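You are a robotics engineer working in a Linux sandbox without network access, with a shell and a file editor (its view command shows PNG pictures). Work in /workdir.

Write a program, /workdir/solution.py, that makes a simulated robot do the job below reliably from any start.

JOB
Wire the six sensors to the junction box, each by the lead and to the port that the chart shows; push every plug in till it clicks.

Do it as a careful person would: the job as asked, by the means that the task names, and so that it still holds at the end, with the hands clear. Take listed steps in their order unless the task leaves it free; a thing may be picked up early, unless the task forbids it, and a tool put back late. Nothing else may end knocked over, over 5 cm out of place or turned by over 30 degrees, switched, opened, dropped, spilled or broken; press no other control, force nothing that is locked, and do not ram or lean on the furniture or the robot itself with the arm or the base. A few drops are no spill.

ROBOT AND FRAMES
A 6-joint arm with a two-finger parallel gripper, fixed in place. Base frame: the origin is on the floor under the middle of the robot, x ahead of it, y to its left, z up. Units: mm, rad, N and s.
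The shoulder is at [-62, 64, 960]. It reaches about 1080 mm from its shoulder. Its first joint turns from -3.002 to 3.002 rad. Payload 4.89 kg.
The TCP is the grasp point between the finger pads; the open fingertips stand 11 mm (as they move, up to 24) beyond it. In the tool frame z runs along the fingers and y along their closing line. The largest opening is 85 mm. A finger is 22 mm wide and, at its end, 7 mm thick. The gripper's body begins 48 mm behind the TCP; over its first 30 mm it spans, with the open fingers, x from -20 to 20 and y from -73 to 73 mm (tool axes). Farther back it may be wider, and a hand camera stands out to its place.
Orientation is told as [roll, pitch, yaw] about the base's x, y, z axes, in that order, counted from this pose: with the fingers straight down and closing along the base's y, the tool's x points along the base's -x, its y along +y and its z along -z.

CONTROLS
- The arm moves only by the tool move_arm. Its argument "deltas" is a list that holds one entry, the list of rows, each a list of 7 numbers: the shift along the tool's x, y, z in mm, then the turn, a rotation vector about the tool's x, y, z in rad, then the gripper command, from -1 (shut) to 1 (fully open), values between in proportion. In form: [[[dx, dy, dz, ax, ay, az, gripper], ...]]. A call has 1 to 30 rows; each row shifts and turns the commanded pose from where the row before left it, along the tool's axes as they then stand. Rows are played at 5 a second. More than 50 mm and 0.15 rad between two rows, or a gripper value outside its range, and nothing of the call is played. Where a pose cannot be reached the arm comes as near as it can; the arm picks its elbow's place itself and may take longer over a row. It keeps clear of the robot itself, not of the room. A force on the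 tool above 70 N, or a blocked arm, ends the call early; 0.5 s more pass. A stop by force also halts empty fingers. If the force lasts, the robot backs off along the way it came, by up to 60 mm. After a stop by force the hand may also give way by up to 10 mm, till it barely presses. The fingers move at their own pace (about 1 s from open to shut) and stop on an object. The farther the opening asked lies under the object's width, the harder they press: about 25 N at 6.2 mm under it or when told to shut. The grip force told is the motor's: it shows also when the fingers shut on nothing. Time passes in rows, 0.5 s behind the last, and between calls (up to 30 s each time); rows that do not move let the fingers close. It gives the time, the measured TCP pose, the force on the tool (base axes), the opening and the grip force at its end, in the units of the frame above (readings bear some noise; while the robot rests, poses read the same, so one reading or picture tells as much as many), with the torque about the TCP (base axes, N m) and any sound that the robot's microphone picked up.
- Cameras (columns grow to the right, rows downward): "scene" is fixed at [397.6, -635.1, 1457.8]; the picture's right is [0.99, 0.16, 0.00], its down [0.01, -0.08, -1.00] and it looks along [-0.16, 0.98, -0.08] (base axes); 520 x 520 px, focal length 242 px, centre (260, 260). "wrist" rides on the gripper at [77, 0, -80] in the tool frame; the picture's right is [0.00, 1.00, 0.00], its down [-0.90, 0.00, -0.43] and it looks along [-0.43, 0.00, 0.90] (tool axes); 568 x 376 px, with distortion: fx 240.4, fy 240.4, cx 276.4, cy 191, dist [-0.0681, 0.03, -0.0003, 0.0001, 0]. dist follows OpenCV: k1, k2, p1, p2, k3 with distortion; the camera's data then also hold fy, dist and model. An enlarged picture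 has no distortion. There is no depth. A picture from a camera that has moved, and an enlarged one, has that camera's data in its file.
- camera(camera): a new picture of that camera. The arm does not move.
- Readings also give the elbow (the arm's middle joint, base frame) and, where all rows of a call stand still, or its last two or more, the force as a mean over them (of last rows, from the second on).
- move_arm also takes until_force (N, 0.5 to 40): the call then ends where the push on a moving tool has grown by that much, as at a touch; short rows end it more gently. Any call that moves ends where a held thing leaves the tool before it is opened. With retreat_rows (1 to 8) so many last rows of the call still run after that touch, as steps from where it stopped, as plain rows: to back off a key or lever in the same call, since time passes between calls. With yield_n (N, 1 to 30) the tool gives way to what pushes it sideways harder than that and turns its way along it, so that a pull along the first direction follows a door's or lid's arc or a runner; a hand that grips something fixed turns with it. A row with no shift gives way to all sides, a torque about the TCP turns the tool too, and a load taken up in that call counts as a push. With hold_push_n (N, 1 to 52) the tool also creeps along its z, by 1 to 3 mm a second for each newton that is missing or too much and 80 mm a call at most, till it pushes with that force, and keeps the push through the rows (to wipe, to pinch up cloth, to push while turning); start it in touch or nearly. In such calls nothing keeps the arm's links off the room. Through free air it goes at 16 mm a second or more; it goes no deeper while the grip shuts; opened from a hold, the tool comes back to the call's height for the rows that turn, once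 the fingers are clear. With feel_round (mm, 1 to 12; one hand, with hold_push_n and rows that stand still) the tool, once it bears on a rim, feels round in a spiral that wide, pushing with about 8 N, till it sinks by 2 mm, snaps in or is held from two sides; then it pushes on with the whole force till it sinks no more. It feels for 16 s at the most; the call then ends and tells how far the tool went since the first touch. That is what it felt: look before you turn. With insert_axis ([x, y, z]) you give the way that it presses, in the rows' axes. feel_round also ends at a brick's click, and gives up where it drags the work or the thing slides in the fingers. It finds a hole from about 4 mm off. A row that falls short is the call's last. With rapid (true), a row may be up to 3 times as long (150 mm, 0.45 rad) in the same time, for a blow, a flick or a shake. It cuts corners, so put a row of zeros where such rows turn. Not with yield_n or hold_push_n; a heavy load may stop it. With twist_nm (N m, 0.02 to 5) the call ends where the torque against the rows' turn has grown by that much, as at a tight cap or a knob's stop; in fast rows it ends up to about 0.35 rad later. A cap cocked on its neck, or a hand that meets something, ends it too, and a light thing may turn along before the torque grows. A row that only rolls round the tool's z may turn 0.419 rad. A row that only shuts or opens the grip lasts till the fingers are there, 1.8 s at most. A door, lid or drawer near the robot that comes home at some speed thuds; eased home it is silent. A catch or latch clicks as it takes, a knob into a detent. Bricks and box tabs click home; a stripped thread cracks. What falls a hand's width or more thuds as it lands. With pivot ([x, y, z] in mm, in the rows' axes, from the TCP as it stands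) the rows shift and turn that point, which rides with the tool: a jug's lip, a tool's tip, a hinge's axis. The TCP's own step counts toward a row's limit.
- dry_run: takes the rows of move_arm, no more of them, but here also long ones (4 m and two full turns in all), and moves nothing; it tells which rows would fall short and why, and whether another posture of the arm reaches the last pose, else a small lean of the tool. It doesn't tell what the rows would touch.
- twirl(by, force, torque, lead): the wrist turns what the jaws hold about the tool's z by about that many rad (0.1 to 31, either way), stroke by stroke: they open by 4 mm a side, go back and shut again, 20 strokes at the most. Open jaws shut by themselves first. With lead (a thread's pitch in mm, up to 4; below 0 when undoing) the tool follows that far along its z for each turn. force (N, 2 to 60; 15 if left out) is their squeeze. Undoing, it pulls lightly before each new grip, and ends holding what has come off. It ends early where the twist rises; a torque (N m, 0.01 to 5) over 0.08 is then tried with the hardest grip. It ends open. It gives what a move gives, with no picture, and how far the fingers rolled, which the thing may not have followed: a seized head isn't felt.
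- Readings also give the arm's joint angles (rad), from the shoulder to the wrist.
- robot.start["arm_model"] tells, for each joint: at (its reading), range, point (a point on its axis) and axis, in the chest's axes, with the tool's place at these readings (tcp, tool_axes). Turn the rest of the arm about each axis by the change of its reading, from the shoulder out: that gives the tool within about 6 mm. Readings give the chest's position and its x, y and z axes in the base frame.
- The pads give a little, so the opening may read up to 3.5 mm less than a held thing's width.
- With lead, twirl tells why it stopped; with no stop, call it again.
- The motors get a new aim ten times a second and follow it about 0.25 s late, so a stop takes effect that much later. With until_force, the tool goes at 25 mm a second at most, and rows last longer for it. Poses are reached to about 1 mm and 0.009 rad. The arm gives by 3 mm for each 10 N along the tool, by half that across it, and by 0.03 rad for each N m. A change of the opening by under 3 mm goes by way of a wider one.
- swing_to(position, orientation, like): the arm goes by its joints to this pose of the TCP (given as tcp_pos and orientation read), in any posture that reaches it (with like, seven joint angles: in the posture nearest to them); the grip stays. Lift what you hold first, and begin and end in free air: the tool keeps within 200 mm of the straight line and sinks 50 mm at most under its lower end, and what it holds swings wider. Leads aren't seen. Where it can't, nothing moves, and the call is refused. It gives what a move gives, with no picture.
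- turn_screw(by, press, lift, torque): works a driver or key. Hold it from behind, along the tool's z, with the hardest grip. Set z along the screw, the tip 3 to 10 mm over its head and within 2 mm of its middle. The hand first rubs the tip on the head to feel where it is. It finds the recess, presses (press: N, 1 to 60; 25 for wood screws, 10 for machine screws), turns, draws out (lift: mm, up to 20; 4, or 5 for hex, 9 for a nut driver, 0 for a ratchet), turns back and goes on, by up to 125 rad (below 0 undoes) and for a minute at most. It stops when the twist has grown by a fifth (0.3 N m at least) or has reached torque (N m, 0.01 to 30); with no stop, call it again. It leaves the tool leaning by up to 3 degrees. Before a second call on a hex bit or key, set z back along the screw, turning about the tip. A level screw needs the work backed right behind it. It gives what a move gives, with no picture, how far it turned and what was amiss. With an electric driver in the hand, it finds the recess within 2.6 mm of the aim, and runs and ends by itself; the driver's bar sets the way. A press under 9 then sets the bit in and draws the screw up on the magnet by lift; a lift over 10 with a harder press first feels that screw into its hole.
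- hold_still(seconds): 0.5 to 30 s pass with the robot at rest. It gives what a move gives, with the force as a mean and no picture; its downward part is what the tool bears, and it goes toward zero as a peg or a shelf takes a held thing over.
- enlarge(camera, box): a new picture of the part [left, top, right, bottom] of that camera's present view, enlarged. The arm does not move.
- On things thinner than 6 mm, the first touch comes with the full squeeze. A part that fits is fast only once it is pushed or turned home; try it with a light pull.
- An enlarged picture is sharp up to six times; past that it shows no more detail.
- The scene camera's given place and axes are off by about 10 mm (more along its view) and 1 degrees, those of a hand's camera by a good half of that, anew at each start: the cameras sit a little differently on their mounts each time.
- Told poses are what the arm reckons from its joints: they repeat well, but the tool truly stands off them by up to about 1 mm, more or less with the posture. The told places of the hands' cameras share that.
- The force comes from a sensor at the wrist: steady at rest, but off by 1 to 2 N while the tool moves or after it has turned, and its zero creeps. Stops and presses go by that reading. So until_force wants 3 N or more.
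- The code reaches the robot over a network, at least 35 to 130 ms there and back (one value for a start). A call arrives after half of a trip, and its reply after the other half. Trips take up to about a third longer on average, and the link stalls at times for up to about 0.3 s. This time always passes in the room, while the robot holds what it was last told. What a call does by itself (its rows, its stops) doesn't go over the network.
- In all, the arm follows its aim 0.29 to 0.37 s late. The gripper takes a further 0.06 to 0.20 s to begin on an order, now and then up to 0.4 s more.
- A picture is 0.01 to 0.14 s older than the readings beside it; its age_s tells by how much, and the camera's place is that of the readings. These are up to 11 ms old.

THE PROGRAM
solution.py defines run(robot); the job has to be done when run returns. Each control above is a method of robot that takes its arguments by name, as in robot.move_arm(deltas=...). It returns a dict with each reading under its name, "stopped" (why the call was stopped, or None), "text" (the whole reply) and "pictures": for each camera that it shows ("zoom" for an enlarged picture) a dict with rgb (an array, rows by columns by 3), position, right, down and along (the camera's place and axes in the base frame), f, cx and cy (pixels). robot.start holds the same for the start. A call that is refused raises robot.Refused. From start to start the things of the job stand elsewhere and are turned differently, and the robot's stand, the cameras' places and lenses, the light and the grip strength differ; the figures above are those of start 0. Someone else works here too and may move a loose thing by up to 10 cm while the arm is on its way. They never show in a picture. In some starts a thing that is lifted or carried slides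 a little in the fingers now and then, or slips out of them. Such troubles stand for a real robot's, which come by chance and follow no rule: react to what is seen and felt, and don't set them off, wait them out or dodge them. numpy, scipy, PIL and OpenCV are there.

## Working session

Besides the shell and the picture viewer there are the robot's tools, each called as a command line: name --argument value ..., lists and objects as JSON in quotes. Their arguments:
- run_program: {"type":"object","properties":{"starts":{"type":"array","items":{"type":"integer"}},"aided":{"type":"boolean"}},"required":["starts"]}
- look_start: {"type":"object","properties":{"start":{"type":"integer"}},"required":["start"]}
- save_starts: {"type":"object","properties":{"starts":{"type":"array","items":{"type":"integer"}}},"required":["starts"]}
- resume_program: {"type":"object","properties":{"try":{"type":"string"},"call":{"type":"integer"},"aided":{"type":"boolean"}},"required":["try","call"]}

Start 0 reads:
time_s: 0.0
tcp_pos: [128.6, 418.7, 1084.0]
orientation: [0.002, 0.002, 0.004]
wrist_force: [0.0, 0.0, 0.0]
moment: [0.0, 0.0, 0.0]
finger_gap: 85.3
grip_force: 0.1
joint angles: [1.086, -0.206, 0.0, 1.904, 1.7, 1.569, 1.082]
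elbow: [13.0, -74.1, 1376.1]
chest position: [0.1, 0.0, 959.9]
chest axes: [[1.0, 0.0, 0.0], [0.0, 1.0, 0.0], [0.0, 0.0, 1.0]]
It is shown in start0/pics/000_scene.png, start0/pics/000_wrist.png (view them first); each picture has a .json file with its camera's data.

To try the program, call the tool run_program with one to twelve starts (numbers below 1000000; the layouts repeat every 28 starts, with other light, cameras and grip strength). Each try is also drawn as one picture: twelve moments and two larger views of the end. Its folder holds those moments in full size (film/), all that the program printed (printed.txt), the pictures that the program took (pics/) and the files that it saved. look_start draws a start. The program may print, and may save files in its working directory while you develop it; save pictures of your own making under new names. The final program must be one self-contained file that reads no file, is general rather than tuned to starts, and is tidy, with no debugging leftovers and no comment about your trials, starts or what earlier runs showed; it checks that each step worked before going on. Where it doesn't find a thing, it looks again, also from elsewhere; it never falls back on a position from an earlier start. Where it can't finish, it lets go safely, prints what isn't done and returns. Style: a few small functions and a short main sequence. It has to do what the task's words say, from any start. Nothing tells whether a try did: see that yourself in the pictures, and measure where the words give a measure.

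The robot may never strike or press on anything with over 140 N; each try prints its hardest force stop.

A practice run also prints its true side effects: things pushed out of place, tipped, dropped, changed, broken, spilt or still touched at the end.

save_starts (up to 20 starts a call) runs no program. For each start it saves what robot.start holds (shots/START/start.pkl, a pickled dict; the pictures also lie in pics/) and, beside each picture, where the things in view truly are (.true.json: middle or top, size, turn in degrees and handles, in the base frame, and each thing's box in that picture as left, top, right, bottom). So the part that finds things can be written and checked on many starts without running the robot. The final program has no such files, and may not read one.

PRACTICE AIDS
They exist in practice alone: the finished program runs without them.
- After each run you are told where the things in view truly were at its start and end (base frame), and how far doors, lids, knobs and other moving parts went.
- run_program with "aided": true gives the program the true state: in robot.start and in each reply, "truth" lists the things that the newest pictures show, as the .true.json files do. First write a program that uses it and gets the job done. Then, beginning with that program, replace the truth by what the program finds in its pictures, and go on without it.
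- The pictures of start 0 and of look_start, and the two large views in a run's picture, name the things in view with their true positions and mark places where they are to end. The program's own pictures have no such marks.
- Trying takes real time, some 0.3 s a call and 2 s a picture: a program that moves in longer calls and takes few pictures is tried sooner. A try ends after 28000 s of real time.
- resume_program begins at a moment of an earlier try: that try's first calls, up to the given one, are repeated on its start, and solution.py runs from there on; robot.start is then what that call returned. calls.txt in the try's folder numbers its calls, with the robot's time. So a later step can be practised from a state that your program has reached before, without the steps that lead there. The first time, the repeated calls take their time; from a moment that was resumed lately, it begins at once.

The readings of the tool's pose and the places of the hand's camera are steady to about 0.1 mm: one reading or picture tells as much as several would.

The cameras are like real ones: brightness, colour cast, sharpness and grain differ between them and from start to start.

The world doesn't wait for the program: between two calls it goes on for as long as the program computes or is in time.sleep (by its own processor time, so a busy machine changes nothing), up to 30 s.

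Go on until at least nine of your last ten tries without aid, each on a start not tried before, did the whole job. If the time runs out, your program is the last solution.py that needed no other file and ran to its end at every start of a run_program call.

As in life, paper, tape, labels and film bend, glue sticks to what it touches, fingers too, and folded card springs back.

```bash
cd /workdir; ls -laR . | head -50; cat start0/pics/*.json; nproc; free -g; python3 -c "import cv2, scipy, numpy, PIL; print(cv2.__version__, scipy.__version__, numpy.__version__, PIL.__version__)"
```

```text
.:
total 16
drwxr-xr-x  4 agent agent 4096 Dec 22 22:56 .
drwxr-xr-x 22 root  root  4096 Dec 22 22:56 ..
drwxr-xr-x  2 agent agent 4096 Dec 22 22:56 pics
drwxr-xr-x  3 agent agent 4096 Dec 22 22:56 start0

./pics:
total 8
drwxr-xr-x 2 agent agent 4096 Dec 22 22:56 .
drwxr-xr-x 4 agent agent 4096 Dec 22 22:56 ..

./start0:
total 12
drwxr-xr-x 3 agent agent 4096 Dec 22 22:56 .
drwxr-xr-x 4 agent agent 4096 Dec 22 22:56 ..
drwxr-xr-x 2 agent agent 4096 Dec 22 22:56 pics

./start0/pics:
total 660
drwxr-xr-x 2 agent agent   4096 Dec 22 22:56 .
drwxr-xr-x 3 agent agent   4096 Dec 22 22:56 ..
-rw-r--r-- 1 agent agent    195 Jan  1  1970 000_scene.json
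-rw-r--r-- 1 agent agent 356300 Jan  1  1970 000_scene.png
-rw-r--r-- 1 agent agent    269 Jan  1  1970 000_wrist.json
-rw-r--r-- 1 agent agent 302680 Jan  1  1970 000_wrist.png
{"position": [397.6, -635.1, 1457.8], "right": [0.987, 0.1604, 0.0], "down": [0.0135, -0.0833, -0.9964], "along": [-0.1599, 0.9835, -0.0844], "f": 241.5, "cx": 260.0, "cy": 260.0, "age_s": 0.093}{"position": [50.4, 418.9, 1165.3], "right": [-0.0024, 1.0, 0.0014], "down": [0.9033, 0.0015, 0.4291], "along": [0.4291, 0.0024, -0.9033], "f": 240.4, "cx": 276.4, "cy": 191.0, "fy": 240.4, "dist": [-0.0681, 0.03, -0.0003, 0.0001, 0], "model": "radial", "age_s": 0.035}2
               total        used        free      shared  buff/cache   available
Mem:               3           0           3           0           0           3
Swap:              0           0           0
4.12.0 1.16.1 2.3.5 12.3.0
```

View /workdir/start0/pics/000_scene.png

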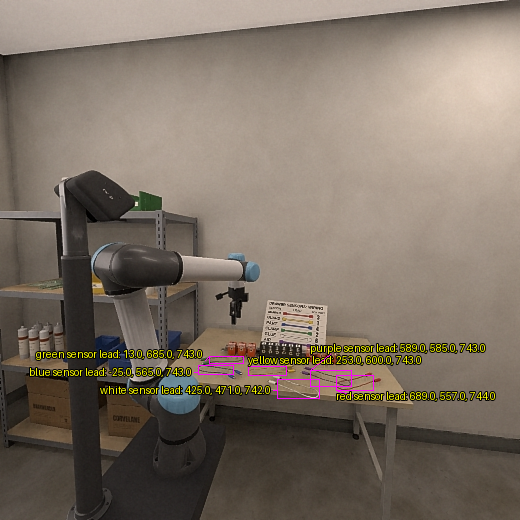

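View /workdir/start0/pics/000_wrist.png

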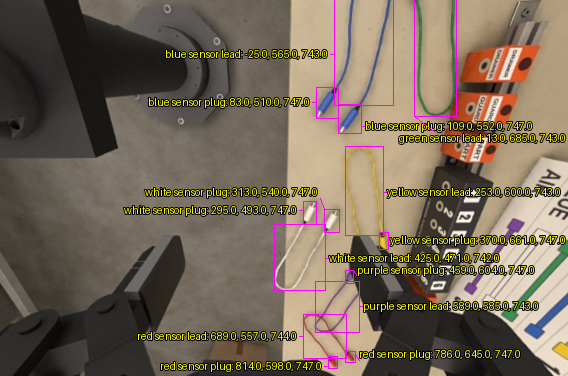

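save_starts --starts '[0,1,2,3,4,5,6,7,8,9,10,11,12,13]'

```text
shots/0: start.pkl, pics/000_scene.true.json, pics/000_wrist.true.json
shots/1: start.pkl, pics/000_scene.true.json, pics/000_wrist.true.json
shots/2: start.pkl, pics/000_scene.true.json, pics/000_wrist.true.json
shots/3: start.pkl, pics/000_scene.true.json, pics/000_wrist.true.json
shots/4: start.pkl, pics/000_scene.true.json, pics/000_wrist.true.json
shots/5: start.pkl, pics/000_scene.true.json, pics/000_wrist.true.json
shots/6: start.pkl, pics/000_scene.true.json, pics/000_wrist.true.json
shots/7: start.pkl, pics/000_scene.true.json, pics/000_wrist.true.json
shots/8: start.pkl, pics/000_scene.true.json, pics/000_wrist.true.json
shots/9: start.pkl, pics/000_scene.true.json, pics/000_wrist.true.json
shots/10: start.pkl, pics/000_scene.true.json, pics/000_wrist.true.json
shots/11: start.pkl, pics/000_scene.true.json, pics/000_wrist.true.json
shots/12: start.pkl, pics/000_scene.true.json, pics/000_wrist.true.json
shots/13: start.pkl, pics/000_scene.true.json, pics/000_wrist.true.json
```

look_start --start 1

```text
time_s: 0.0
tcp_pos: [309.7, 505.1, 1071.9]
orientation: [0.0, 0.0, 0.0]
wrist_force: [0.0, 0.0, 0.0]
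moment: [0.0, 0.0, 0.0]
finger_gap: 85.3
grip_force: 0.1
joint angles: [0.873, 0.145, 0.0, 1.597, 1.742, 1.571, 0.871]
elbow: [94.0, 51.0, 1381.1]
chest position: [0.0, -0.1, 959.9]
chest axes: [[1.0, -0.0002, 0.0], [0.0002, 1.0, 0.0], [0.0, 0.0, 1.0]]
pictures: runs/002_start1/pics/000_scene.png, runs/002_start1/pics/000_wrist.png
```

```bash
cd /workdir; ls -R shots/0 runs; python3 -c "
import json,pickle
for c in ['scene','wrist']:
    d=json.load(open(f'shots/0/pics/000_{c}.true.json'))
    if isinstance(d,list):
        for t in d: print(t)
    else: print(json.dumps(d,indent=0))
    print()
s=pickle.load(open('shots/0/start.pkl','rb'))
for k,v in s.items():
    if k!='pictures': print(k,v)
    else:
        for c,p in v.items(): print(c,{a:(b if a!='rgb' else b.shape) for a,b in p.items()})
"
```

```text
runs:
002_start1

runs/002_start1:
pics

runs/002_start1/pics:
000_scene.json
000_scene.png
000_wrist.json
000_wrist.png

shots/0:
pics
start.pkl

shots/0/pics:
000_scene.json
000_scene.png
000_scene.true.json
000_wrist.json
000_wrist.png
000_wrist.true.json
{
"time_s": 0.0,
"things": [
{
"name": "red sensor lead",
"centre": [
689.0,
557.0,
744.0
],
"corners": [
[
792.0,
586.0,
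747.0
],
[
766.0,
632.0,
747.0
],
[
606.0,
532.0,
745.0
],
[
624.0,
501.0,
742.0
]
],
"top_z": 747.0,
"box": [
336,
375,
373,
390
]
},
{
"name": "red sensor plug",
"centre": [
814.0,
598.0,
747.0
],
"size": [
14.0,
13.0,
54.0
],
"yaw": -60.0,
"tilt": 90,
"foot_top_z": [
739.0,
755.0
]
},
{
"name": "red sensor plug",
"centre": [
786.0,
645.0,
747.0
],
"size": [
14.0,
13.0,
54.0
],
"yaw": -57.0,
"tilt": 90,
"foot_top_z": [
739.0,
755.0
]
},
{
"name": "yellow sensor lead",
"centre": [
253.0,
600.0,
743.0
],
"corners": [
[
360.0,
606.0,
747.0
],
[
346.0,
654.0,
747.0
],
[
163.0,
590.0,
742.0
],
[
174.0,
560.0,
742.0
]
],
"top_z": 747.0,
"box": [
248,
366,
286,
375
]
},
{
"name": "yellow sensor plug",
"centre": [
370.0,
661.0,
747.0
],
"size": [
14.0,
13.0,
54.0
],
"yaw": -74.0,
"tilt": 90,
"foot_top_z": [
740.0,
754.0
]
},
{
"name": "blue sensor lead",
"centre": [
-25.0,
565.0,
743.0
],
"corners": [
[
88.0,
565.0,
747.0
],
[
-113.0,
590.0,
742.0
],
[
-112.0,
554.0,
742.0
],
[
62.0,
523.0,
747.0
]
],
"top_z": 747.0,
"box": [
198,
365,
233,
374
]
},
{
"name": "blue sensor plug",
"centre": [
83.0,
510.0,
747.0
],
"size": [
14.0,
13.0,
54.0
],
"yaw": 59.0,
"tilt": 90,
"foot_top_z": [
740.0,
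754.0
]
},
{
"name": "blue sensor plug",
"centre": [
109.0,
552.0,
747.0
],
"size": [
14.0,
13.0,
54.0
],
"yaw": -122.0,
"tilt": 90,
"foot_top_z": [
740.0,
754.0
]
},
{
"name": "green sensor lead",
"centre": [
13.0,
685.0,
743.0
],
"corners": [
[
97.0,
691.0,
742.0
],
[
86.0,
728.0,
742.0
],
[
-97.0,
668.0,
747.0
],
[
-68.0,
626.0,
747.0
]
],
"top_z": 747.0,
"box": [
209,
356,
243,
363
]
},
{
"name": "white sensor lead",
"centre": [
425.0,
471.0,
742.0
],
"corners": [
[
511.0,
458.0,
744.0
],
[
337.0,
531.0,
747.0
],
[
318.0,
484.0,
747.0
],
[
496.0,
426.0,
737.0
]
],
"top_z": 747.0,
"box": [
277,
379,
319,
398
]
},
{
"name": "white sensor plug",
"centre": [
295.0,
493.0,
747.0
],
"size": [
14.0,
13.0,
54.0
],
"yaw": 69.0,
"tilt": 90,
"foot_top_z": [
738.0,
755.0
]
},
{
"name": "white sensor plug",
"centre": [
313.0,
540.0,
747.0
],
"size": [
14.0,
13.0,
54.0
],
"yaw": 69.0,
"tilt": 90,
"foot_top_z": [
738.0,
755.0
]
},
{
"name": "purple sensor lead",
"centre": [
589.0,
585.0,
743.0
],
"corners": [
[
672.0,
578.0,
742.0
],
[
499.0,
643.0,
747.0
],
[
483.0,
596.0,
747.0
],
[
659.0,
535.0,
742.0
]
],
"top_z": 747.0,
"box": [
310,
370,
351,
386
]
},
{
"name": "purple sensor plug",
"centre": [
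459.0,
604.0,
747.0
],
"size": [
14.0,
13.0,
54.0
],
"yaw": -110.0,
"tilt": 90,
"foot_top_z": [
740.0,
754.0
]
}
]
}

{
"time_s": 0.0,
"things": [
{
"name": "red sensor lead",
"centre": [
689.0,
557.0,
744.0
],
"corners": [
[
792.0,
586.0,
747.0
],
[
766.0,
632.0,
747.0
],
[
606.0,
532.0,
745.0
],
[
624.0,
501.0,
742.0
]
],
"top_z": 747.0,
"box": [
303,
314,
346,
358
]
},
{
"name": "red sensor plug",
"centre": [
814.0,
598.0,
747.0
],
"size": [
14.0,
13.0,
54.0
],
"yaw": -60.0,
"tilt": 90,
"foot_top_z": [
739.0,
755.0
],
"box": [
328,
356,
337,
368
]
},
{
"name": "red sensor plug",
"centre": [
786.0,
645.0,
747.0
],
"size": [
14.0,
13.0,
54.0
],
"yaw": -57.0,
"tilt": 90,
"foot_top_z": [
739.0,
755.0
],
"box": [
345,
351,
355,
362
]
},
{
"name": "yellow sensor lead",
"centre": [
253.0,
600.0,
743.0
],
"corners": [
[
360.0,
606.0,
747.0
],
[
346.0,
654.0,
747.0
],
[
163.0,
590.0,
742.0
],
[
174.0,
560.0,
742.0
]
],
"top_z": 747.0,
"box": [
345,
146,
383,
235
]
},
{
"name": "yellow sensor plug",
"centre": [
370.0,
661.0,
747.0
],
"size": [
14.0,
13.0,
54.0
],
"yaw": -74.0,
"tilt": 90,
"foot_top_z": [
740.0,
754.0
],
"box": [
379,
232,
388,
249
]
},
{
"name": "blue sensor lead",
"centre": [
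-25.0,
565.0,
743.0
],
"corners": [
[
88.0,
565.0,
747.0
],
[
-113.0,
590.0,
742.0
],
[
-112.0,
554.0,
742.0
],
[
62.0,
523.0,
747.0
]
],
"top_z": 747.0,
"box": [
334,
-2,
393,
105
]
},
{
"name": "blue sensor plug",
"centre": [
83.0,
510.0,
747.0
],
"size": [
14.0,
13.0,
54.0
],
"yaw": 59.0,
"tilt": 90,
"foot_top_z": [
740.0,
754.0
],
"box": [
316,
87,
338,
118
]
},
{
"name": "blue sensor plug",
"centre": [
109.0,
552.0,
747.0
],
"size": [
14.0,
13.0,
54.0
],
"yaw": -122.0,
"tilt": 90,
"foot_top_z": [
740.0,
754.0
],
"box": [
338,
104,
361,
133
]
},
{
"name": "green sensor lead",
"centre": [
13.0,
685.0,
743.0
],
"corners": [
[
97.0,
691.0,
742.0
],
[
86.0,
728.0,
742.0
],
[
-97.0,
668.0,
747.0
],
[
-68.0,
626.0,
747.0
]
],
"top_z": 747.0,
"box": [
414,
-2,
456,
116
]
},
{
"name": "white sensor lead",
"centre": [
425.0,
471.0,
742.0
],
"corners": [
[
511.0,
458.0,
744.0
],
[
337.0,
531.0,
747.0
],
[
318.0,
484.0,
747.0
],
[
496.0,
426.0,
737.0
]
],
"top_z": 747.0,
"box": [
274,
224,
325,
290
]
},
{
"name": "white sensor plug",
"centre": [
295.0,
493.0,
747.0
],
"size": [
14.0,
13.0,
54.0
],
"yaw": 69.0,
"tilt": 90,
"foot_top_z": [
738.0,
755.0
],
"box": [
303,
201,
316,
224
]
},
{
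"name": "white sensor plug",
"centre": [
313.0,
540.0,
747.0
],
"size": [
14.0,
13.0,
54.0
],
"yaw": 69.0,
"tilt": 90,
"foot_top_z": [
738.0,
755.0
],
"box": [
324,
209,
339,
232
]
},
{
"name": "purple sensor lead",
"centre": [
589.0,
585.0,
743.0
],
"corners": [
[
672.0,
578.0,
742.0
],
[
499.0,
643.0,
747.0
],
[
483.0,
596.0,
747.0
],
[
659.0,
535.0,
742.0
]
],
"top_z": 747.0,
"box": [
315,
281,
359,
332
]
},
{
"name": "purple sensor plug",
"centre": [
459.0,
604.0,
747.0
],
"size": [
14.0,
13.0,
54.0
],
"yaw": -110.0,
"tilt": 90,
"foot_top_z": [
740.0,
754.0
],
"box": [
345,
270,
353,
283
]
}
]
}

stopped None
text time_s: 0.0
tcp_pos: [128.6, 418.7, 1084.0]
orientation: [0.002, 0.002, 0.004]
wrist_force: [0.0, 0.0, 0.0]
moment: [0.0, 0.0, 0.0]
finger_gap: 85.3
grip_force: 0.1
joint angles: [1.086, -0.206, 0.0, 1.904, 1.7, 1.569, 1.082]
elbow: [13.0, -74.1, 1376.1]
chest position: [0.1, 0.0, 959.9]
chest axes: [[1.0, 0.0, 0.0], [0.0, 1.0, 0.0], [0.0, 0.0, 1.0]]
time_s 0.0
tcp_pos [128.6, 418.7, 1084.0]
orientation [0.002, 0.002, 0.004]
wrist_force [0.0, 0.0, 0.0]
moment [0.0, 0.0, 0.0]
finger_gap 85.3
grip_force 0.1
joint angles [1.086, -0.206, 0.0, 1.904, 1.7, 1.569, 1.082]
elbow [13.0, -74.1, 1376.1]
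chest position [0.1, 0.0, 959.9]
chest axes [[1.0, 0.0, 0.0], [0.0, 1.0, 0.0], [0.0, 0.0, 1.0]]
scene {'position': array([ 397.6, -635.1, 1457.8]), 'right': array([0.987 , 0.1604, 0.    ]), 'down': array([ 0.0135, -0.0833, -0.9964]), 'along': array([-0.1599,  0.9835, -0.0844]), 'f': 241.5, 'cx': 260.0, 'cy': 260.0, 'age_s': 0.093, 'rgb': (520, 520, 3)}
wrist {'position': array([  50.4,  418.9, 1165.3]), 'right': array([-0.0024,  1.    ,  0.0014]), 'down': array([0.9033, 0.0015, 0.4291]), 'along': array([ 0.4291,  0.0024, -0.9033]), 'f': 240.4, 'cx': 276.4, 'cy': 191.0, 'fy': 240.4, 'dist': array([-0.0681,  0.03  , -0.0003,  0.0001,  0.    ]), 'model': 'radial', 'age_s': 0.035, 'rgb': (376, 568, 3)}
arm_model {'at': [1.08594, -0.2056, 0.0, 1.9045, 1.7003, 1.56888, 1.08298], 'range': [[-2.96706, 2.96706], [-1.65806, 1.95477], [0.0, 0.0], [0.03491, 2.86234], [-1.15192, 4.76475], [-2.96706, 2.96706], [-3.05433, 3.05433]], 'point': [[60.0, 0.0, 0.0], [-62.1, 64.3, 0.0], [-62.1, 64.3, 0.0], [13.4, -73.5, 416.0], [194.6, 270.5, 365.9], [82.2, 329.7, 365.9], [128.7, 418.3, 266.1]], 'axis': [[0.0, 0.0, 1.0], [-0.8848, 0.466, 0.0], [0.0, 0.0, 0.0], [-0.8848, 0.466, 0.0], [0.8848, -0.466, 0.0], [-0.466, -0.8848, -0.0013], [-0.0011, 0.002, -1.0]], 'slides': [False, False, False, False, False, False, False], 'tcp': [128.5, 418.6, 124.0], 'tool_axes': [[-1.0, -0.0031, 0.0011], [-0.0031, 1.0, 0.002], [-0.0011, 0.002, -1.0]]}
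```

View /workdir/runs/002_start1/pics/000_wrist.png

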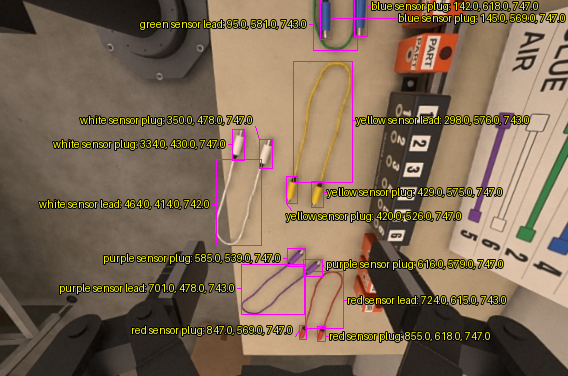

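View /workdir/runs/002_start1/pics/000_scene.png

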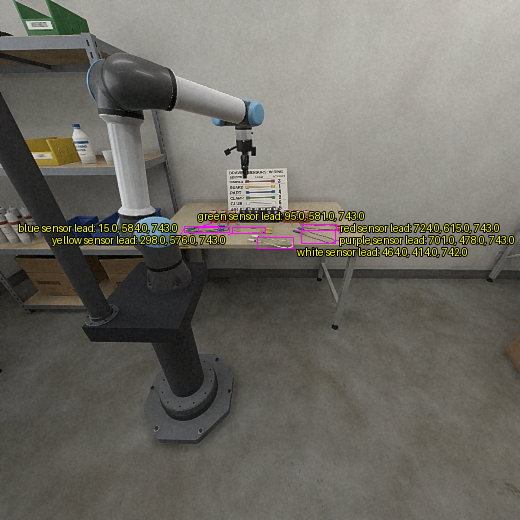

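```bash
mkdir -p /workdir/dev; cd /workdir; cat > dev/base.py <<'EOF'
import numpy as np, cv2, pickle
from scipy.spatial.transform import Rotation as Rot
R0 = np.diag([-1., 1., -1.])
def rot_of(rpy):
    return Rot.from_euler('xyz', rpy).as_matrix() @ R0
def rpy_of(R):
    return Rot.from_matrix(R @ R0).as_euler('xyz')
def Rz(a): return Rot.from_euler('z', a).as_matrix()
def Rx(a): return Rot.from_euler('x', a).as_matrix()
def Ry(a): return Rot.from_euler('y', a).as_matrix()
class Arm:
    def __init__(s, robot):
        s.r = robot; s.last = robot.start; s.grip = 1.
        s.p = np.array(s.last['tcp_pos'], float); s.R = rot_of(s.last['orientation'])
    def sync(s):
        s.p = np.array(s.last['tcp_pos'], float); s.R = rot_of(s.last['orientation'])
    def go(s, p=None, R=None, grip=None, step=45., turn=.14, still=0, **kw):
        p = s.p if p is None else np.array(p, float); R = s.R if R is None else R
        if grip is not None: s.grip = grip
        rv = Rot.from_matrix(s.R.T @ R).as_rotvec()
        n = int(max(1, np.ceil(np.linalg.norm(p - s.p) / step), np.ceil(np.linalg.norm(rv) / turn)))
        rows = []; Rc = s.R.copy()
        for i in range(n):
            rows.append([*(Rc.T @ (p - s.p) / n), *(rv / n), s.grip])
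            Rc = Rc @ Rot.from_rotvec(rv / n).as_matrix()
        rows += [[0]*6+[s.grip]]*still
        rows = [[float(x) for x in r] for r in rows]
        for i in range(0, len(rows), 30):
            s.last = s.r.move_arm(deltas=[rows[i:i+30]], **kw)
            if s.last['stopped']: break
        s.p, s.R = p, R
        if s.last['stopped']:
            print('stopped', s.last['stopped']); s.sync()
        return s.last
EOF
cat dev/base.py > solution.py; cat >> solution.py <<'EOF'
def run(robot):
    a = Arm(robot)
    r = a.go([300, 560, 1100], Rz(np.pi/2+.2) @ R0)
    print(r['text']); print(r.keys(), r['pictures'].keys())
    r = robot.camera(camera='wrist'); print(r['text'])
    r = a.go([280, 620, 900], Rz(np.pi/2+.2) @ R0)
    print(r['text'])
    r = robot.camera(camera='wrist')
    r = robot.enlarge(camera='wrist', box=[142, 40, 426, 228]); print(r['text'], {k:(v if k!='rgb' else v.shape) for k,v in r['pictures']['zoom'].items()})
    r = robot.enlarge(camera='wrist', box=[0, 40, 284, 228])
    r = robot.enlarge(camera='wrist', box=[284, 40, 568, 228])
    r = robot.enlarge(camera='wrist', box=[0, 0, 568, 376]); print(r['text'], {k:(v if k!='rgb' else v.shape) for k,v in r['pictures']['zoom'].items()})
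    r = robot.enlarge(camera='scene', box=[200, 290, 400, 410]); print(r['text'], {k:(v if k!='rgb' else v.shape) for k,v in r['pictures']['zoom'].items()})
    r = a.go([370, 661, 800], Rz(0.28) @ R0)
    r = robot.enlarge(camera='wrist', box=[200, 100, 380, 280])
    r = a.go([370, 661, 800], Rz(np.pi/2+.2) @ R0)
    r = robot.enlarge(camera='wrist', box=[200, 100, 380, 280])
    r = a.go([370, 600, 1000], Rz(np.pi/2+.2) @ R0)
EOF
```

```text
(no output)
```

run_program --starts '[0]' --aided true

```text
start 0: the program ran to its end; ended at 13 s after 14 calls; force stops 0; side effects: none; picture: runs/003_start0/film.png
truly, at the start (base frame, mm): red sensor lead middle [689.0, 557.0, 744.0]; red sensor plug middle [814.0, 598.0, 747.0], turned -60.0 degrees; red sensor plug middle [786.0, 645.0, 747.0], turned -57.0 degrees; yellow sensor lead middle [253.0, 600.0, 743.0]; yellow sensor plug middle [370.0, 661.0, 747.0], turned -74.0 degrees; blue sensor lead middle [-25.0, 565.0, 743.0]; blue sensor plug middle [83.0, 510.0, 747.0], turned 59.0 degrees; blue sensor plug middle [109.0, 552.0, 747.0], turned -122.0 degrees; green sensor lead middle [13.0, 685.0, 743.0]; white sensor lead middle [425.0, 471.0, 742.0]; white sensor plug middle [295.0, 493.0, 747.0], turned 69.0 degrees; white sensor plug middle [313.0, 540.0, 747.0], turned 69.0 degrees; purple sensor lead middle [589.0, 585.0, 743.0]; purple sensor plug middle [459.0, 604.0, 747.0], turned -110.0 degrees
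truly, at the end (base frame, mm): red sensor lead middle [689.0, 557.0, 744.0]; red sensor plug middle [786.0, 645.0, 747.0], turned -57.0 degrees; yellow sensor lead middle [253.0, 600.0, 743.0]; yellow sensor plug middle [384.0, 613.0, 747.0], turned -73.0 degrees; yellow sensor plug middle [370.0, 661.0, 747.0], turned -74.0 degrees; blue sensor lead middle [-25.0, 565.0, 743.0]; blue sensor plug middle [83.0, 510.0, 747.0], turned 59.0 degrees; blue sensor plug middle [109.0, 552.0, 747.0], turned -122.0 degrees; green sensor lead middle [13.0, 685.0, 743.0]; green sensor plug middle [-89.0, 612.0, 747.0], turned -55.0 degrees; green sensor plug middle [-118.0, 653.0, 747.0], turned -55.0 degrees; white sensor lead middle [425.0, 471.0, 742.0]; white sensor plug middle [295.0, 493.0, 747.0], turned 69.0 degrees; white sensor plug middle [313.0, 540.0, 747.0], turned 69.0 degrees; purple sensor lead middle [589.0, 585.0, 743.0]; purple sensor plug middle [459.0, 604.0, 747.0], turned -110.0 degrees
time_s: 3.3
tcp_pos: [300.2, 559.2, 1099.0]
orientation: [0.0, 0.0, 1.772]
wrist_force: [1.3, -4.3, -2.0]
moment: [0.59, 0.19, 0.04]
finger_gap: 85.3
grip_force: 0.1
joint angles: [0.944, 0.246, 0.0, 1.405, 1.649, 1.571, -0.827]
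elbow: [114.9, 87.8, 1371.9]
joints allow a turn about the tool's z of: [3.84, -2.094]
chest position: [0.1, 0.0, 959.9]
chest axes: [[1.0, 0.0, 0.0], [0.0, 1.0, 0.0], [0.0, 0.0, 1.0]]
dict_keys(['stopped', 'text', 'time_s', 'tcp_pos', 'orientation', 'wrist_force', 'moment', 'finger_gap', 'grip_force', 'joint angles', 'elbow', "joints allow a turn about the tool's z of", 'chest position', 'chest axes', 'truth', 'pictures']) dict_keys([])
taken
time_s: 5.0
tcp_pos: [279.9, 620.0, 900.0]
orientation: [0.0, 0.002, 1.77]
wrist_force: [2.4, -3.3, -1.3]
moment: [0.46, 0.33, 0.06]
finger_gap: 85.3
grip_force: 0.1
joint angles: [1.025, 0.496, 0.0, 1.585, 2.08, 1.573, -0.744]
elbow: [158.9, 177.0, 1333.9]
joints allow a turn about the tool's z of: [3.665, -2.269]
chest position: [0.1, 0.0, 959.9]
chest axes: [[1.0, 0.0, 0.0], [0.0, 1.0, 0.0], [0.0, 0.0, 1.0]]
1.93 times; it has an f, cx and cy of its own {'position': array([294. , 545.2, 980.9]), 'right': array([-9.804e-01, -1.967e-01, -2.000e-04]), 'down': array([-0.1778,  0.8857,  0.4289]), 'along': array([-0.0842,  0.4205, -0.9034]), 'f': 464.1, 'cx': 268.6, 'cy': 302.6, 'age_s': 0.026, 'rgb': (377, 568, 3)}
0.97 times; it has an f, cx and cy of its own {'position': array([294. , 545.2, 980.8]), 'right': array([-9.804e-01, -1.967e-01, -4.000e-04]), 'down': array([-0.1778,  0.8854,  0.4297]), 'along': array([-0.0841,  0.4213, -0.903 ]), 'f': 232.1, 'cx': 276.9, 'cy': 191.1, 'age_s': 0.046, 'rgb': (377, 568, 3)}
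2.60 times; it has an f, cx and cy of its own {'position': array([ 397.6, -635.1, 1457.8]), 'right': array([0.987 , 0.1604, 0.    ]), 'down': array([ 0.0135, -0.0833, -0.9964]), 'along': array([-0.1599,  0.9835, -0.0844]), 'f': 628.0, 'cx': 156.0, 'cy': 26.0, 'age_s': 0.086, 'rgb': (520, 520, 3)}
```

```bash
cd /workdir; ls -R runs/003_start0; cat runs/003_start0/calls.txt
```

```text
runs/003_start0:
calls.txt
film
film.png
pics
printed.txt
solution.py

runs/003_start0/film:
00_0s.png
01_0s.png
02_5s.png
03_5s.png
04_5s.png
05_5s.png
06_11s.png
07_11s.png
08_11s.png
09_11s.png
10_13s.png
11_13s.png

runs/003_start0/pics:
000_scene.json
000_scene.png
000_wrist.json
000_wrist.png
002_wrist.json
002_wrist.png
005_wrist.json
005_wrist.png
006_zoom.json
006_zoom.png
007_zoom.json
007_zoom.png
008_zoom.json
008_zoom.png
009_zoom.json
009_zoom.png
010_zoom.json
010_zoom.png
012_zoom.json
012_zoom.png
015_zoom.json
015_zoom.png
1 3.3 s move_arm
2 3.3 s camera
3 5.0 s move_arm
4 5.0 s camera
5 5.1 s enlarge
6 5.1 s enlarge
7 5.2 s enlarge
8 5.2 s enlarge
9 5.3 s enlarge
10 8.2 s move_arm
11 8.2 s enlarge
12 11.1 s move_arm
13 11.1 s enlarge
14 12.8 s move_arm
```

View /workdir/runs/003_start0/film.png

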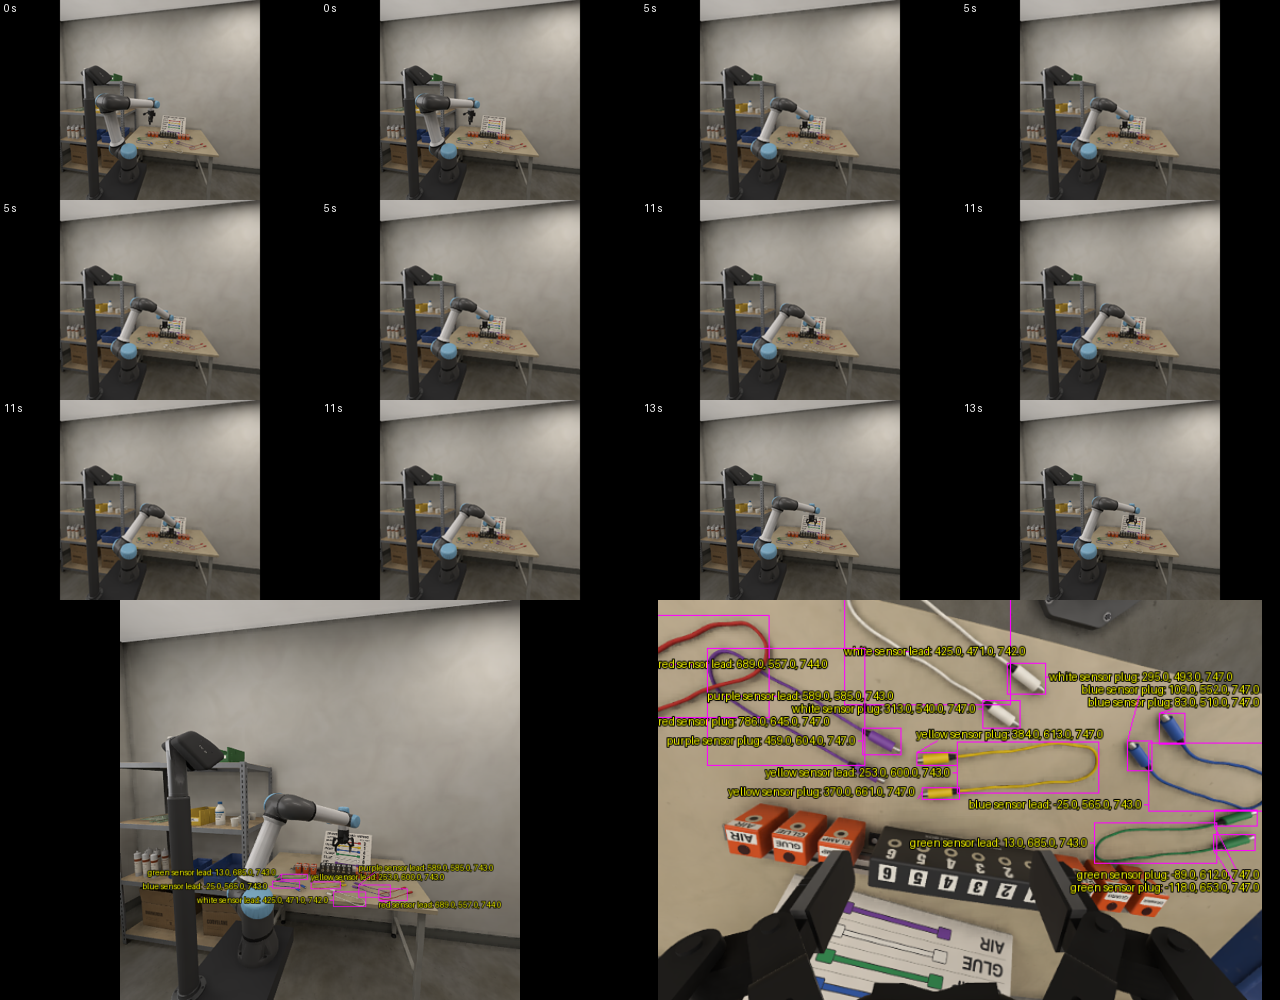

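```bash
cd /workdir; cat > dev/mont.py <<'EOF'
import sys, cv2, numpy as np
# usage: mont.py out cols scale rot files...
out, cols, sc, rot = sys.argv[1], int(sys.argv[2]), float(sys.argv[3]), int(sys.argv[4])
ims = []
for f in sys.argv[5:]:
    im = cv2.imread(f)
    if rot: im = im[::-1, ::-1].copy()
    im = cv2.resize(im, None, fx=sc, fy=sc, interpolation=cv2.INTER_CUBIC if sc > 1 else cv2.INTER_AREA)
    cv2.putText(im, '/'.join(f.split('/')[-3:])[-40:], (4, 14), cv2.FONT_HERSHEY_SIMPLEX, .45, (0, 255, 255), 1)
    ims.append(im)
h = max(i.shape[0] for i in ims); w = max(i.shape[1] for i in ims)
rows = (len(ims) + cols - 1) // cols
M = np.zeros((rows * h, cols * w, 3), np.uint8)
for k, im in enumerate(ims):
    M[k // cols * h:k // cols * h + im.shape[0], k % cols * w:k % cols * w + im.shape[1]] = im
cv2.imwrite(out, M)
EOF
cd runs/003_start0/pics; python3 ../../../dev/mont.py /workdir/pics/m.png 3 1 1 002_wrist.png 005_wrist.png 006_zoom.png 007_zoom.png 008_zoom.png 009_zoom.png 012_zoom.png 015_zoom.png
```

```text
(no output)
```

View /workdir/pics/m.png

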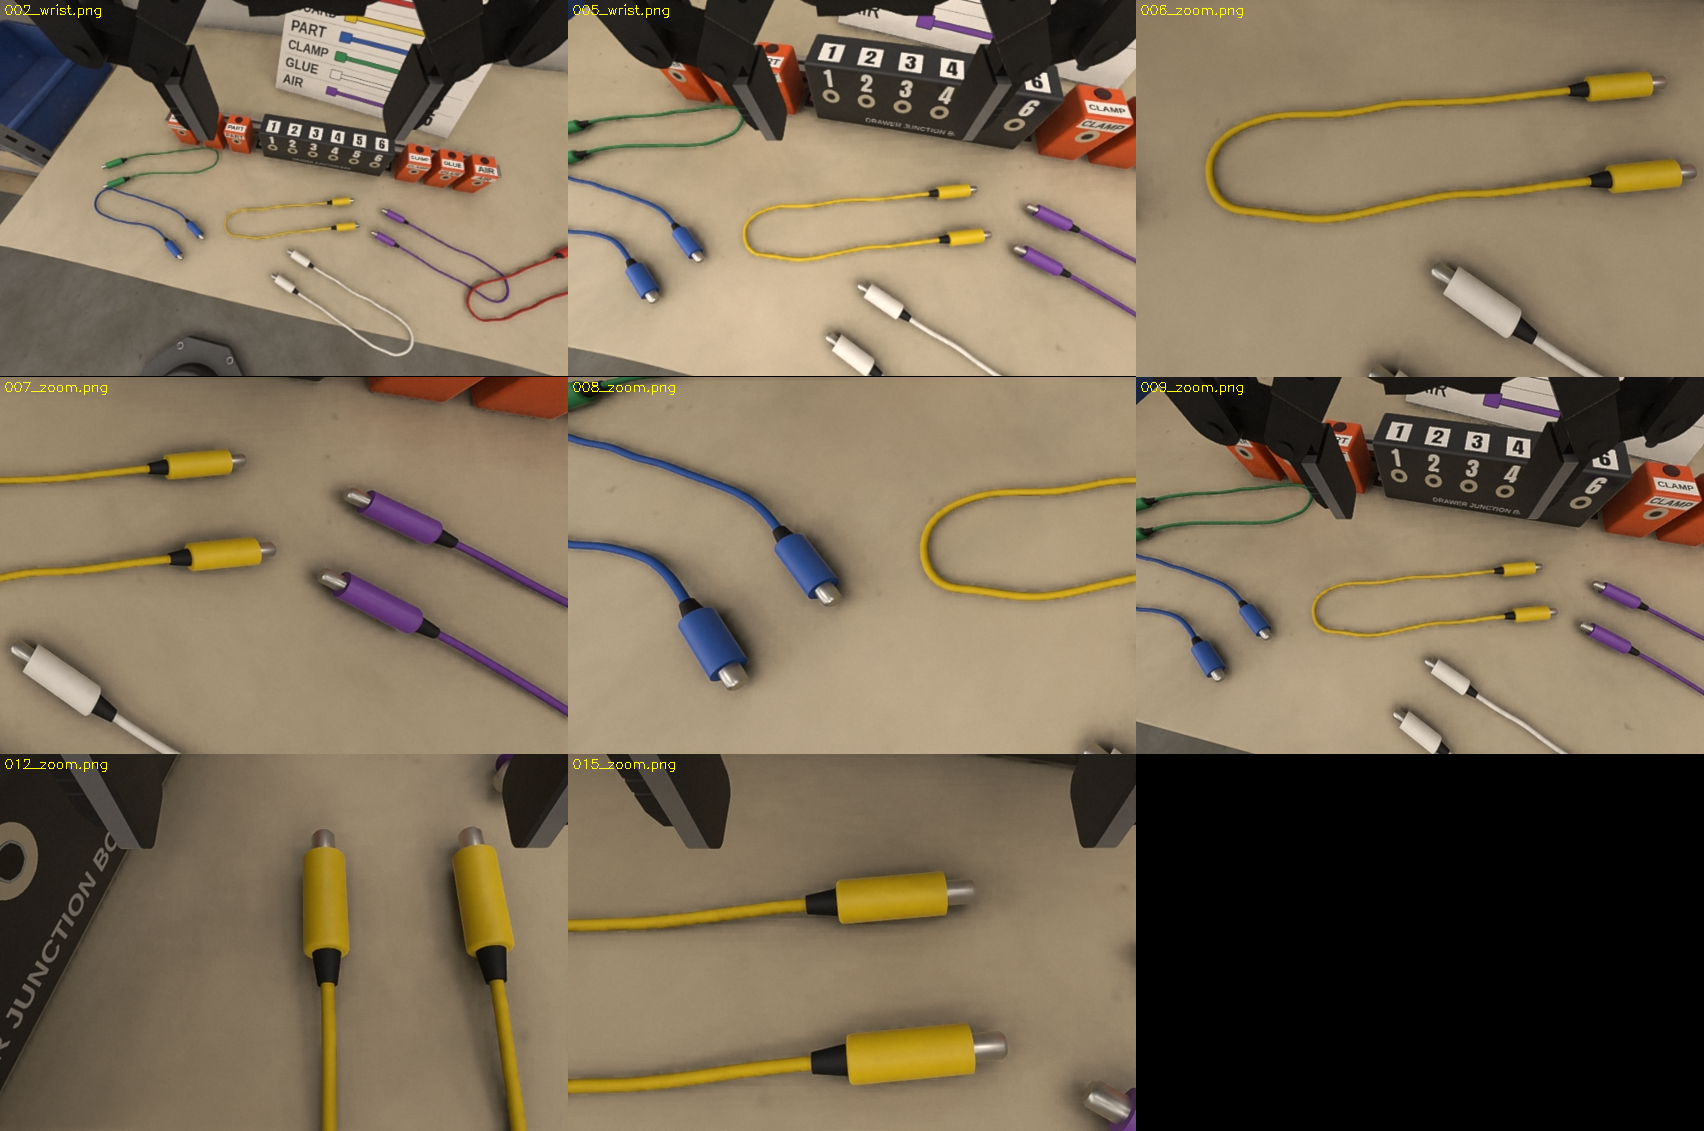

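View /workdir/runs/003_start0/pics/010_zoom.png

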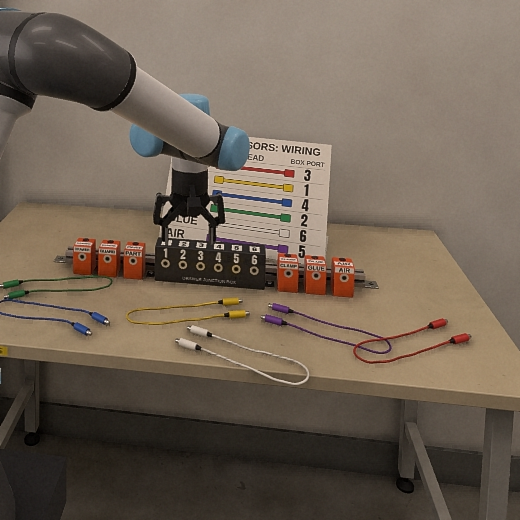

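```bash
cd /workdir; python3 dev/mont.py pics/m.png 4 0.8 0 $(for i in $(seq 0 13); do echo shots/$i/pics/000_wrist.png; done); python3 dev/mont.py pics/m2.png 5 0.7 0 $(for i in $(seq 0 13); do echo shots/$i/pics/000_scene.png; done); python3 -c "
import pickle,json,numpy as np
for i in range(14):
    s=pickle.load(open(f'shots/{i}/start.pkl','rb'))
    t=json.load(open(f'shots/{i}/pics/000_scene.true.json'))['things']
    P=np.array([x['centre'] for x in t])
    w=s['pictures']['wrist'];c=s['pictures']['scene']
    print(i,s['tcp_pos'],s['orientation'],s['chest position'],np.round(s['joint angles'],1),'things',P.min(0),P.max(0),'f',w['f'],w['rgb'].shape,c['f'],c['position'], set(x['name'].split(' ',1)[0] for x in t))
"
```

```text
0 [128.6, 418.7, 1084.0] [0.002, 0.002, 0.004] [0.1, 0.0, 959.9] [ 1.1 -0.2  0.   1.9  1.7  1.6  1.1] things [-25. 471. 742.] [814. 685. 747.] f 240.4 (376, 568, 3) 241.5 [ 397.6 -635.1 1457.8] {'purple', 'white', 'yellow', 'green', 'blue', 'red'}
1 [309.7, 505.1, 1071.9] [0.0, 0.0, 0.0] [0.0, -0.1, 959.9] [0.9 0.1 0.  1.6 1.7 1.6 0.9] things [ 15. 414. 742.] [855. 618. 747.] f 240.4 (376, 568, 3) 222.0 [ 399.7 -637.3 1290.9] {'purple', 'white', 'yellow', 'green', 'blue', 'red'}
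2 [504.7, 266.6, 1099.0] [0.0, -0.002, 0.0] [-0.0, -0.1, 960.0] [0.3 0.  0.  1.7 1.7 1.6 0.3] things [114. 451. 743.] [876. 657. 747.] f 240.4 (376, 568, 3) 237.0 [ 398.3 -487.4 1290.8] {'purple', 'white', 'yellow', 'green', 'blue', 'red'}
3 [535.1, 139.9, 1104.7] [0.0, 0.0, 0.0] [0.0, 0.2, 960.0] [ 0.  -0.   0.   1.7  1.7  1.6  0. ] things [-26. 389. 743.] [807. 579. 747.] f 240.4 (376, 568, 3) 179.5 [  58.   500.  1446.3] {'purple', 'white', 'yellow', 'green', 'blue', 'red'}
4 [396.0, 316.4, 1067.7] [0.0, 0.0, 0.0] [-0.2, -0.1, 960.1] [ 0.5 -0.1  0.   1.9  1.8  1.6  0.5] things [ 12. 468. 742.] [823. 642. 747.] f 240.4 (376, 568, 3) 228.1 [  55.3  499.1 1444.9] {'purple', 'white', 'yellow', 'green', 'blue', 'red'}
5 [463.4, 439.6, 1121.3] [0.0, 0.0, 0.0] [-0.1, 0.1, 960.1] [0.6 0.2 0.  1.4 1.6 1.6 0.6] things [-101.  462.  741.] [683. 659. 747.] f 240.4 (376, 568, 3) 202.3 [ 223.   500.4 1444.3] {'purple', 'white', 'yellow', 'green', 'blue', 'red'}
6 [503.8, 189.6, 1097.2] [0.0, 0.0, 0.0] [0.0, 0.0, 960.0] [ 0.1 -0.1  0.   1.7  1.7  1.6  0.1] things [ 34. 430. 743.] [825. 645. 747.] f 240.4 (376, 568, 3) 222.5 [ 399.4  642.9 1445.7] {'purple', 'white', 'yellow', 'green', 'blue', 'red'}
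7 [208.2, 413.3, 1109.7] [0.0, 0.0, 0.0] [0.0, -0.1, 959.9] [ 0.9 -0.2  0.   1.8  1.6  1.6  0.9] things [ -3. 457. 743.] [871. 631. 747.] f 240.4 (376, 568, 3) 258.0 [ 399.1 -486.2 1453.1] {'purple', 'white', 'yellow', 'green', 'blue', 'red'}
8 [430.4, 444.1, 1029.9] [0.0, 0.0, 0.0] [0.1, -0.2, 960.0] [0.6 0.2 0.  1.6 1.8 1.6 0.6] things [ 82. 464. 741.] [839. 697. 747.] f 240.4 (376, 568, 3) 202.7 [  58.1  503.  1286.7] {'purple', 'white', 'yellow', 'green', 'blue', 'red'}
9 [357.5, 332.1, 1074.2] [0.0, 0.0, -0.002] [-0.1, 0.0, 959.9] [ 0.5 -0.1  0.   1.9  1.7  1.6  0.5] things [-112.  457.  743.] [601. 709. 747.] f 240.4 (376, 568, 3) 203.0 [  55.2  648.4 1445. ] {'purple', 'white', 'yellow', 'green', 'blue', 'red'}
10 [547.4, 97.0, 1107.9] [0.0, 0.0, 0.0] [-0.1, 0.0, 959.9] [-0.1 -0.   0.   1.7  1.7  1.6 -0.1] things [114. 392. 743.] [739. 609. 747.] f 240.4 (376, 568, 3) 185.2 [ 225.9  496.6 1445.6] {'purple', 'white', 'yellow', 'green', 'blue', 'red'}
11 [-3.5, 560.1, 1117.8] [0.0, 0.0, 0.0] [0.2, -0.0, 959.9] [1.4 0.1 0.  1.5 1.6 1.6 1.4] things [ 46. 385. 743.] [836. 605. 747.] f 240.4 (376, 568, 3) 261.7 [ 399.2 -485.9 1293.6] {'purple', 'white', 'yellow', 'green', 'blue', 'red'}
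12 [55.1, 488.2, 1088.2] [0.0, 0.0, 0.0] [-0.0, 0.0, 960.0] [ 1.3 -0.   0.   1.8  1.7  1.6  1.3] things [-24. 468. 741.] [763. 716. 747.] f 240.4 (376, 568, 3) 253.7 [ 401.3 -487.3 1451. ] {'purple', 'white', 'yellow', 'green', 'blue', 'red'}
13 [256.9, 473.4, 1093.6] [0.0, 0.0, 0.0] [-0.1, -0.0, 960.0] [0.9 0.  0.  1.7 1.7 1.6 0.9] things [-12. 454. 743.] [888. 623. 747.] f 240.4 (376, 568, 3) 207.1 [ 397.4  648.9 1444.2] {'purple', 'white', 'yellow', 'green', 'blue', 'red'}
```

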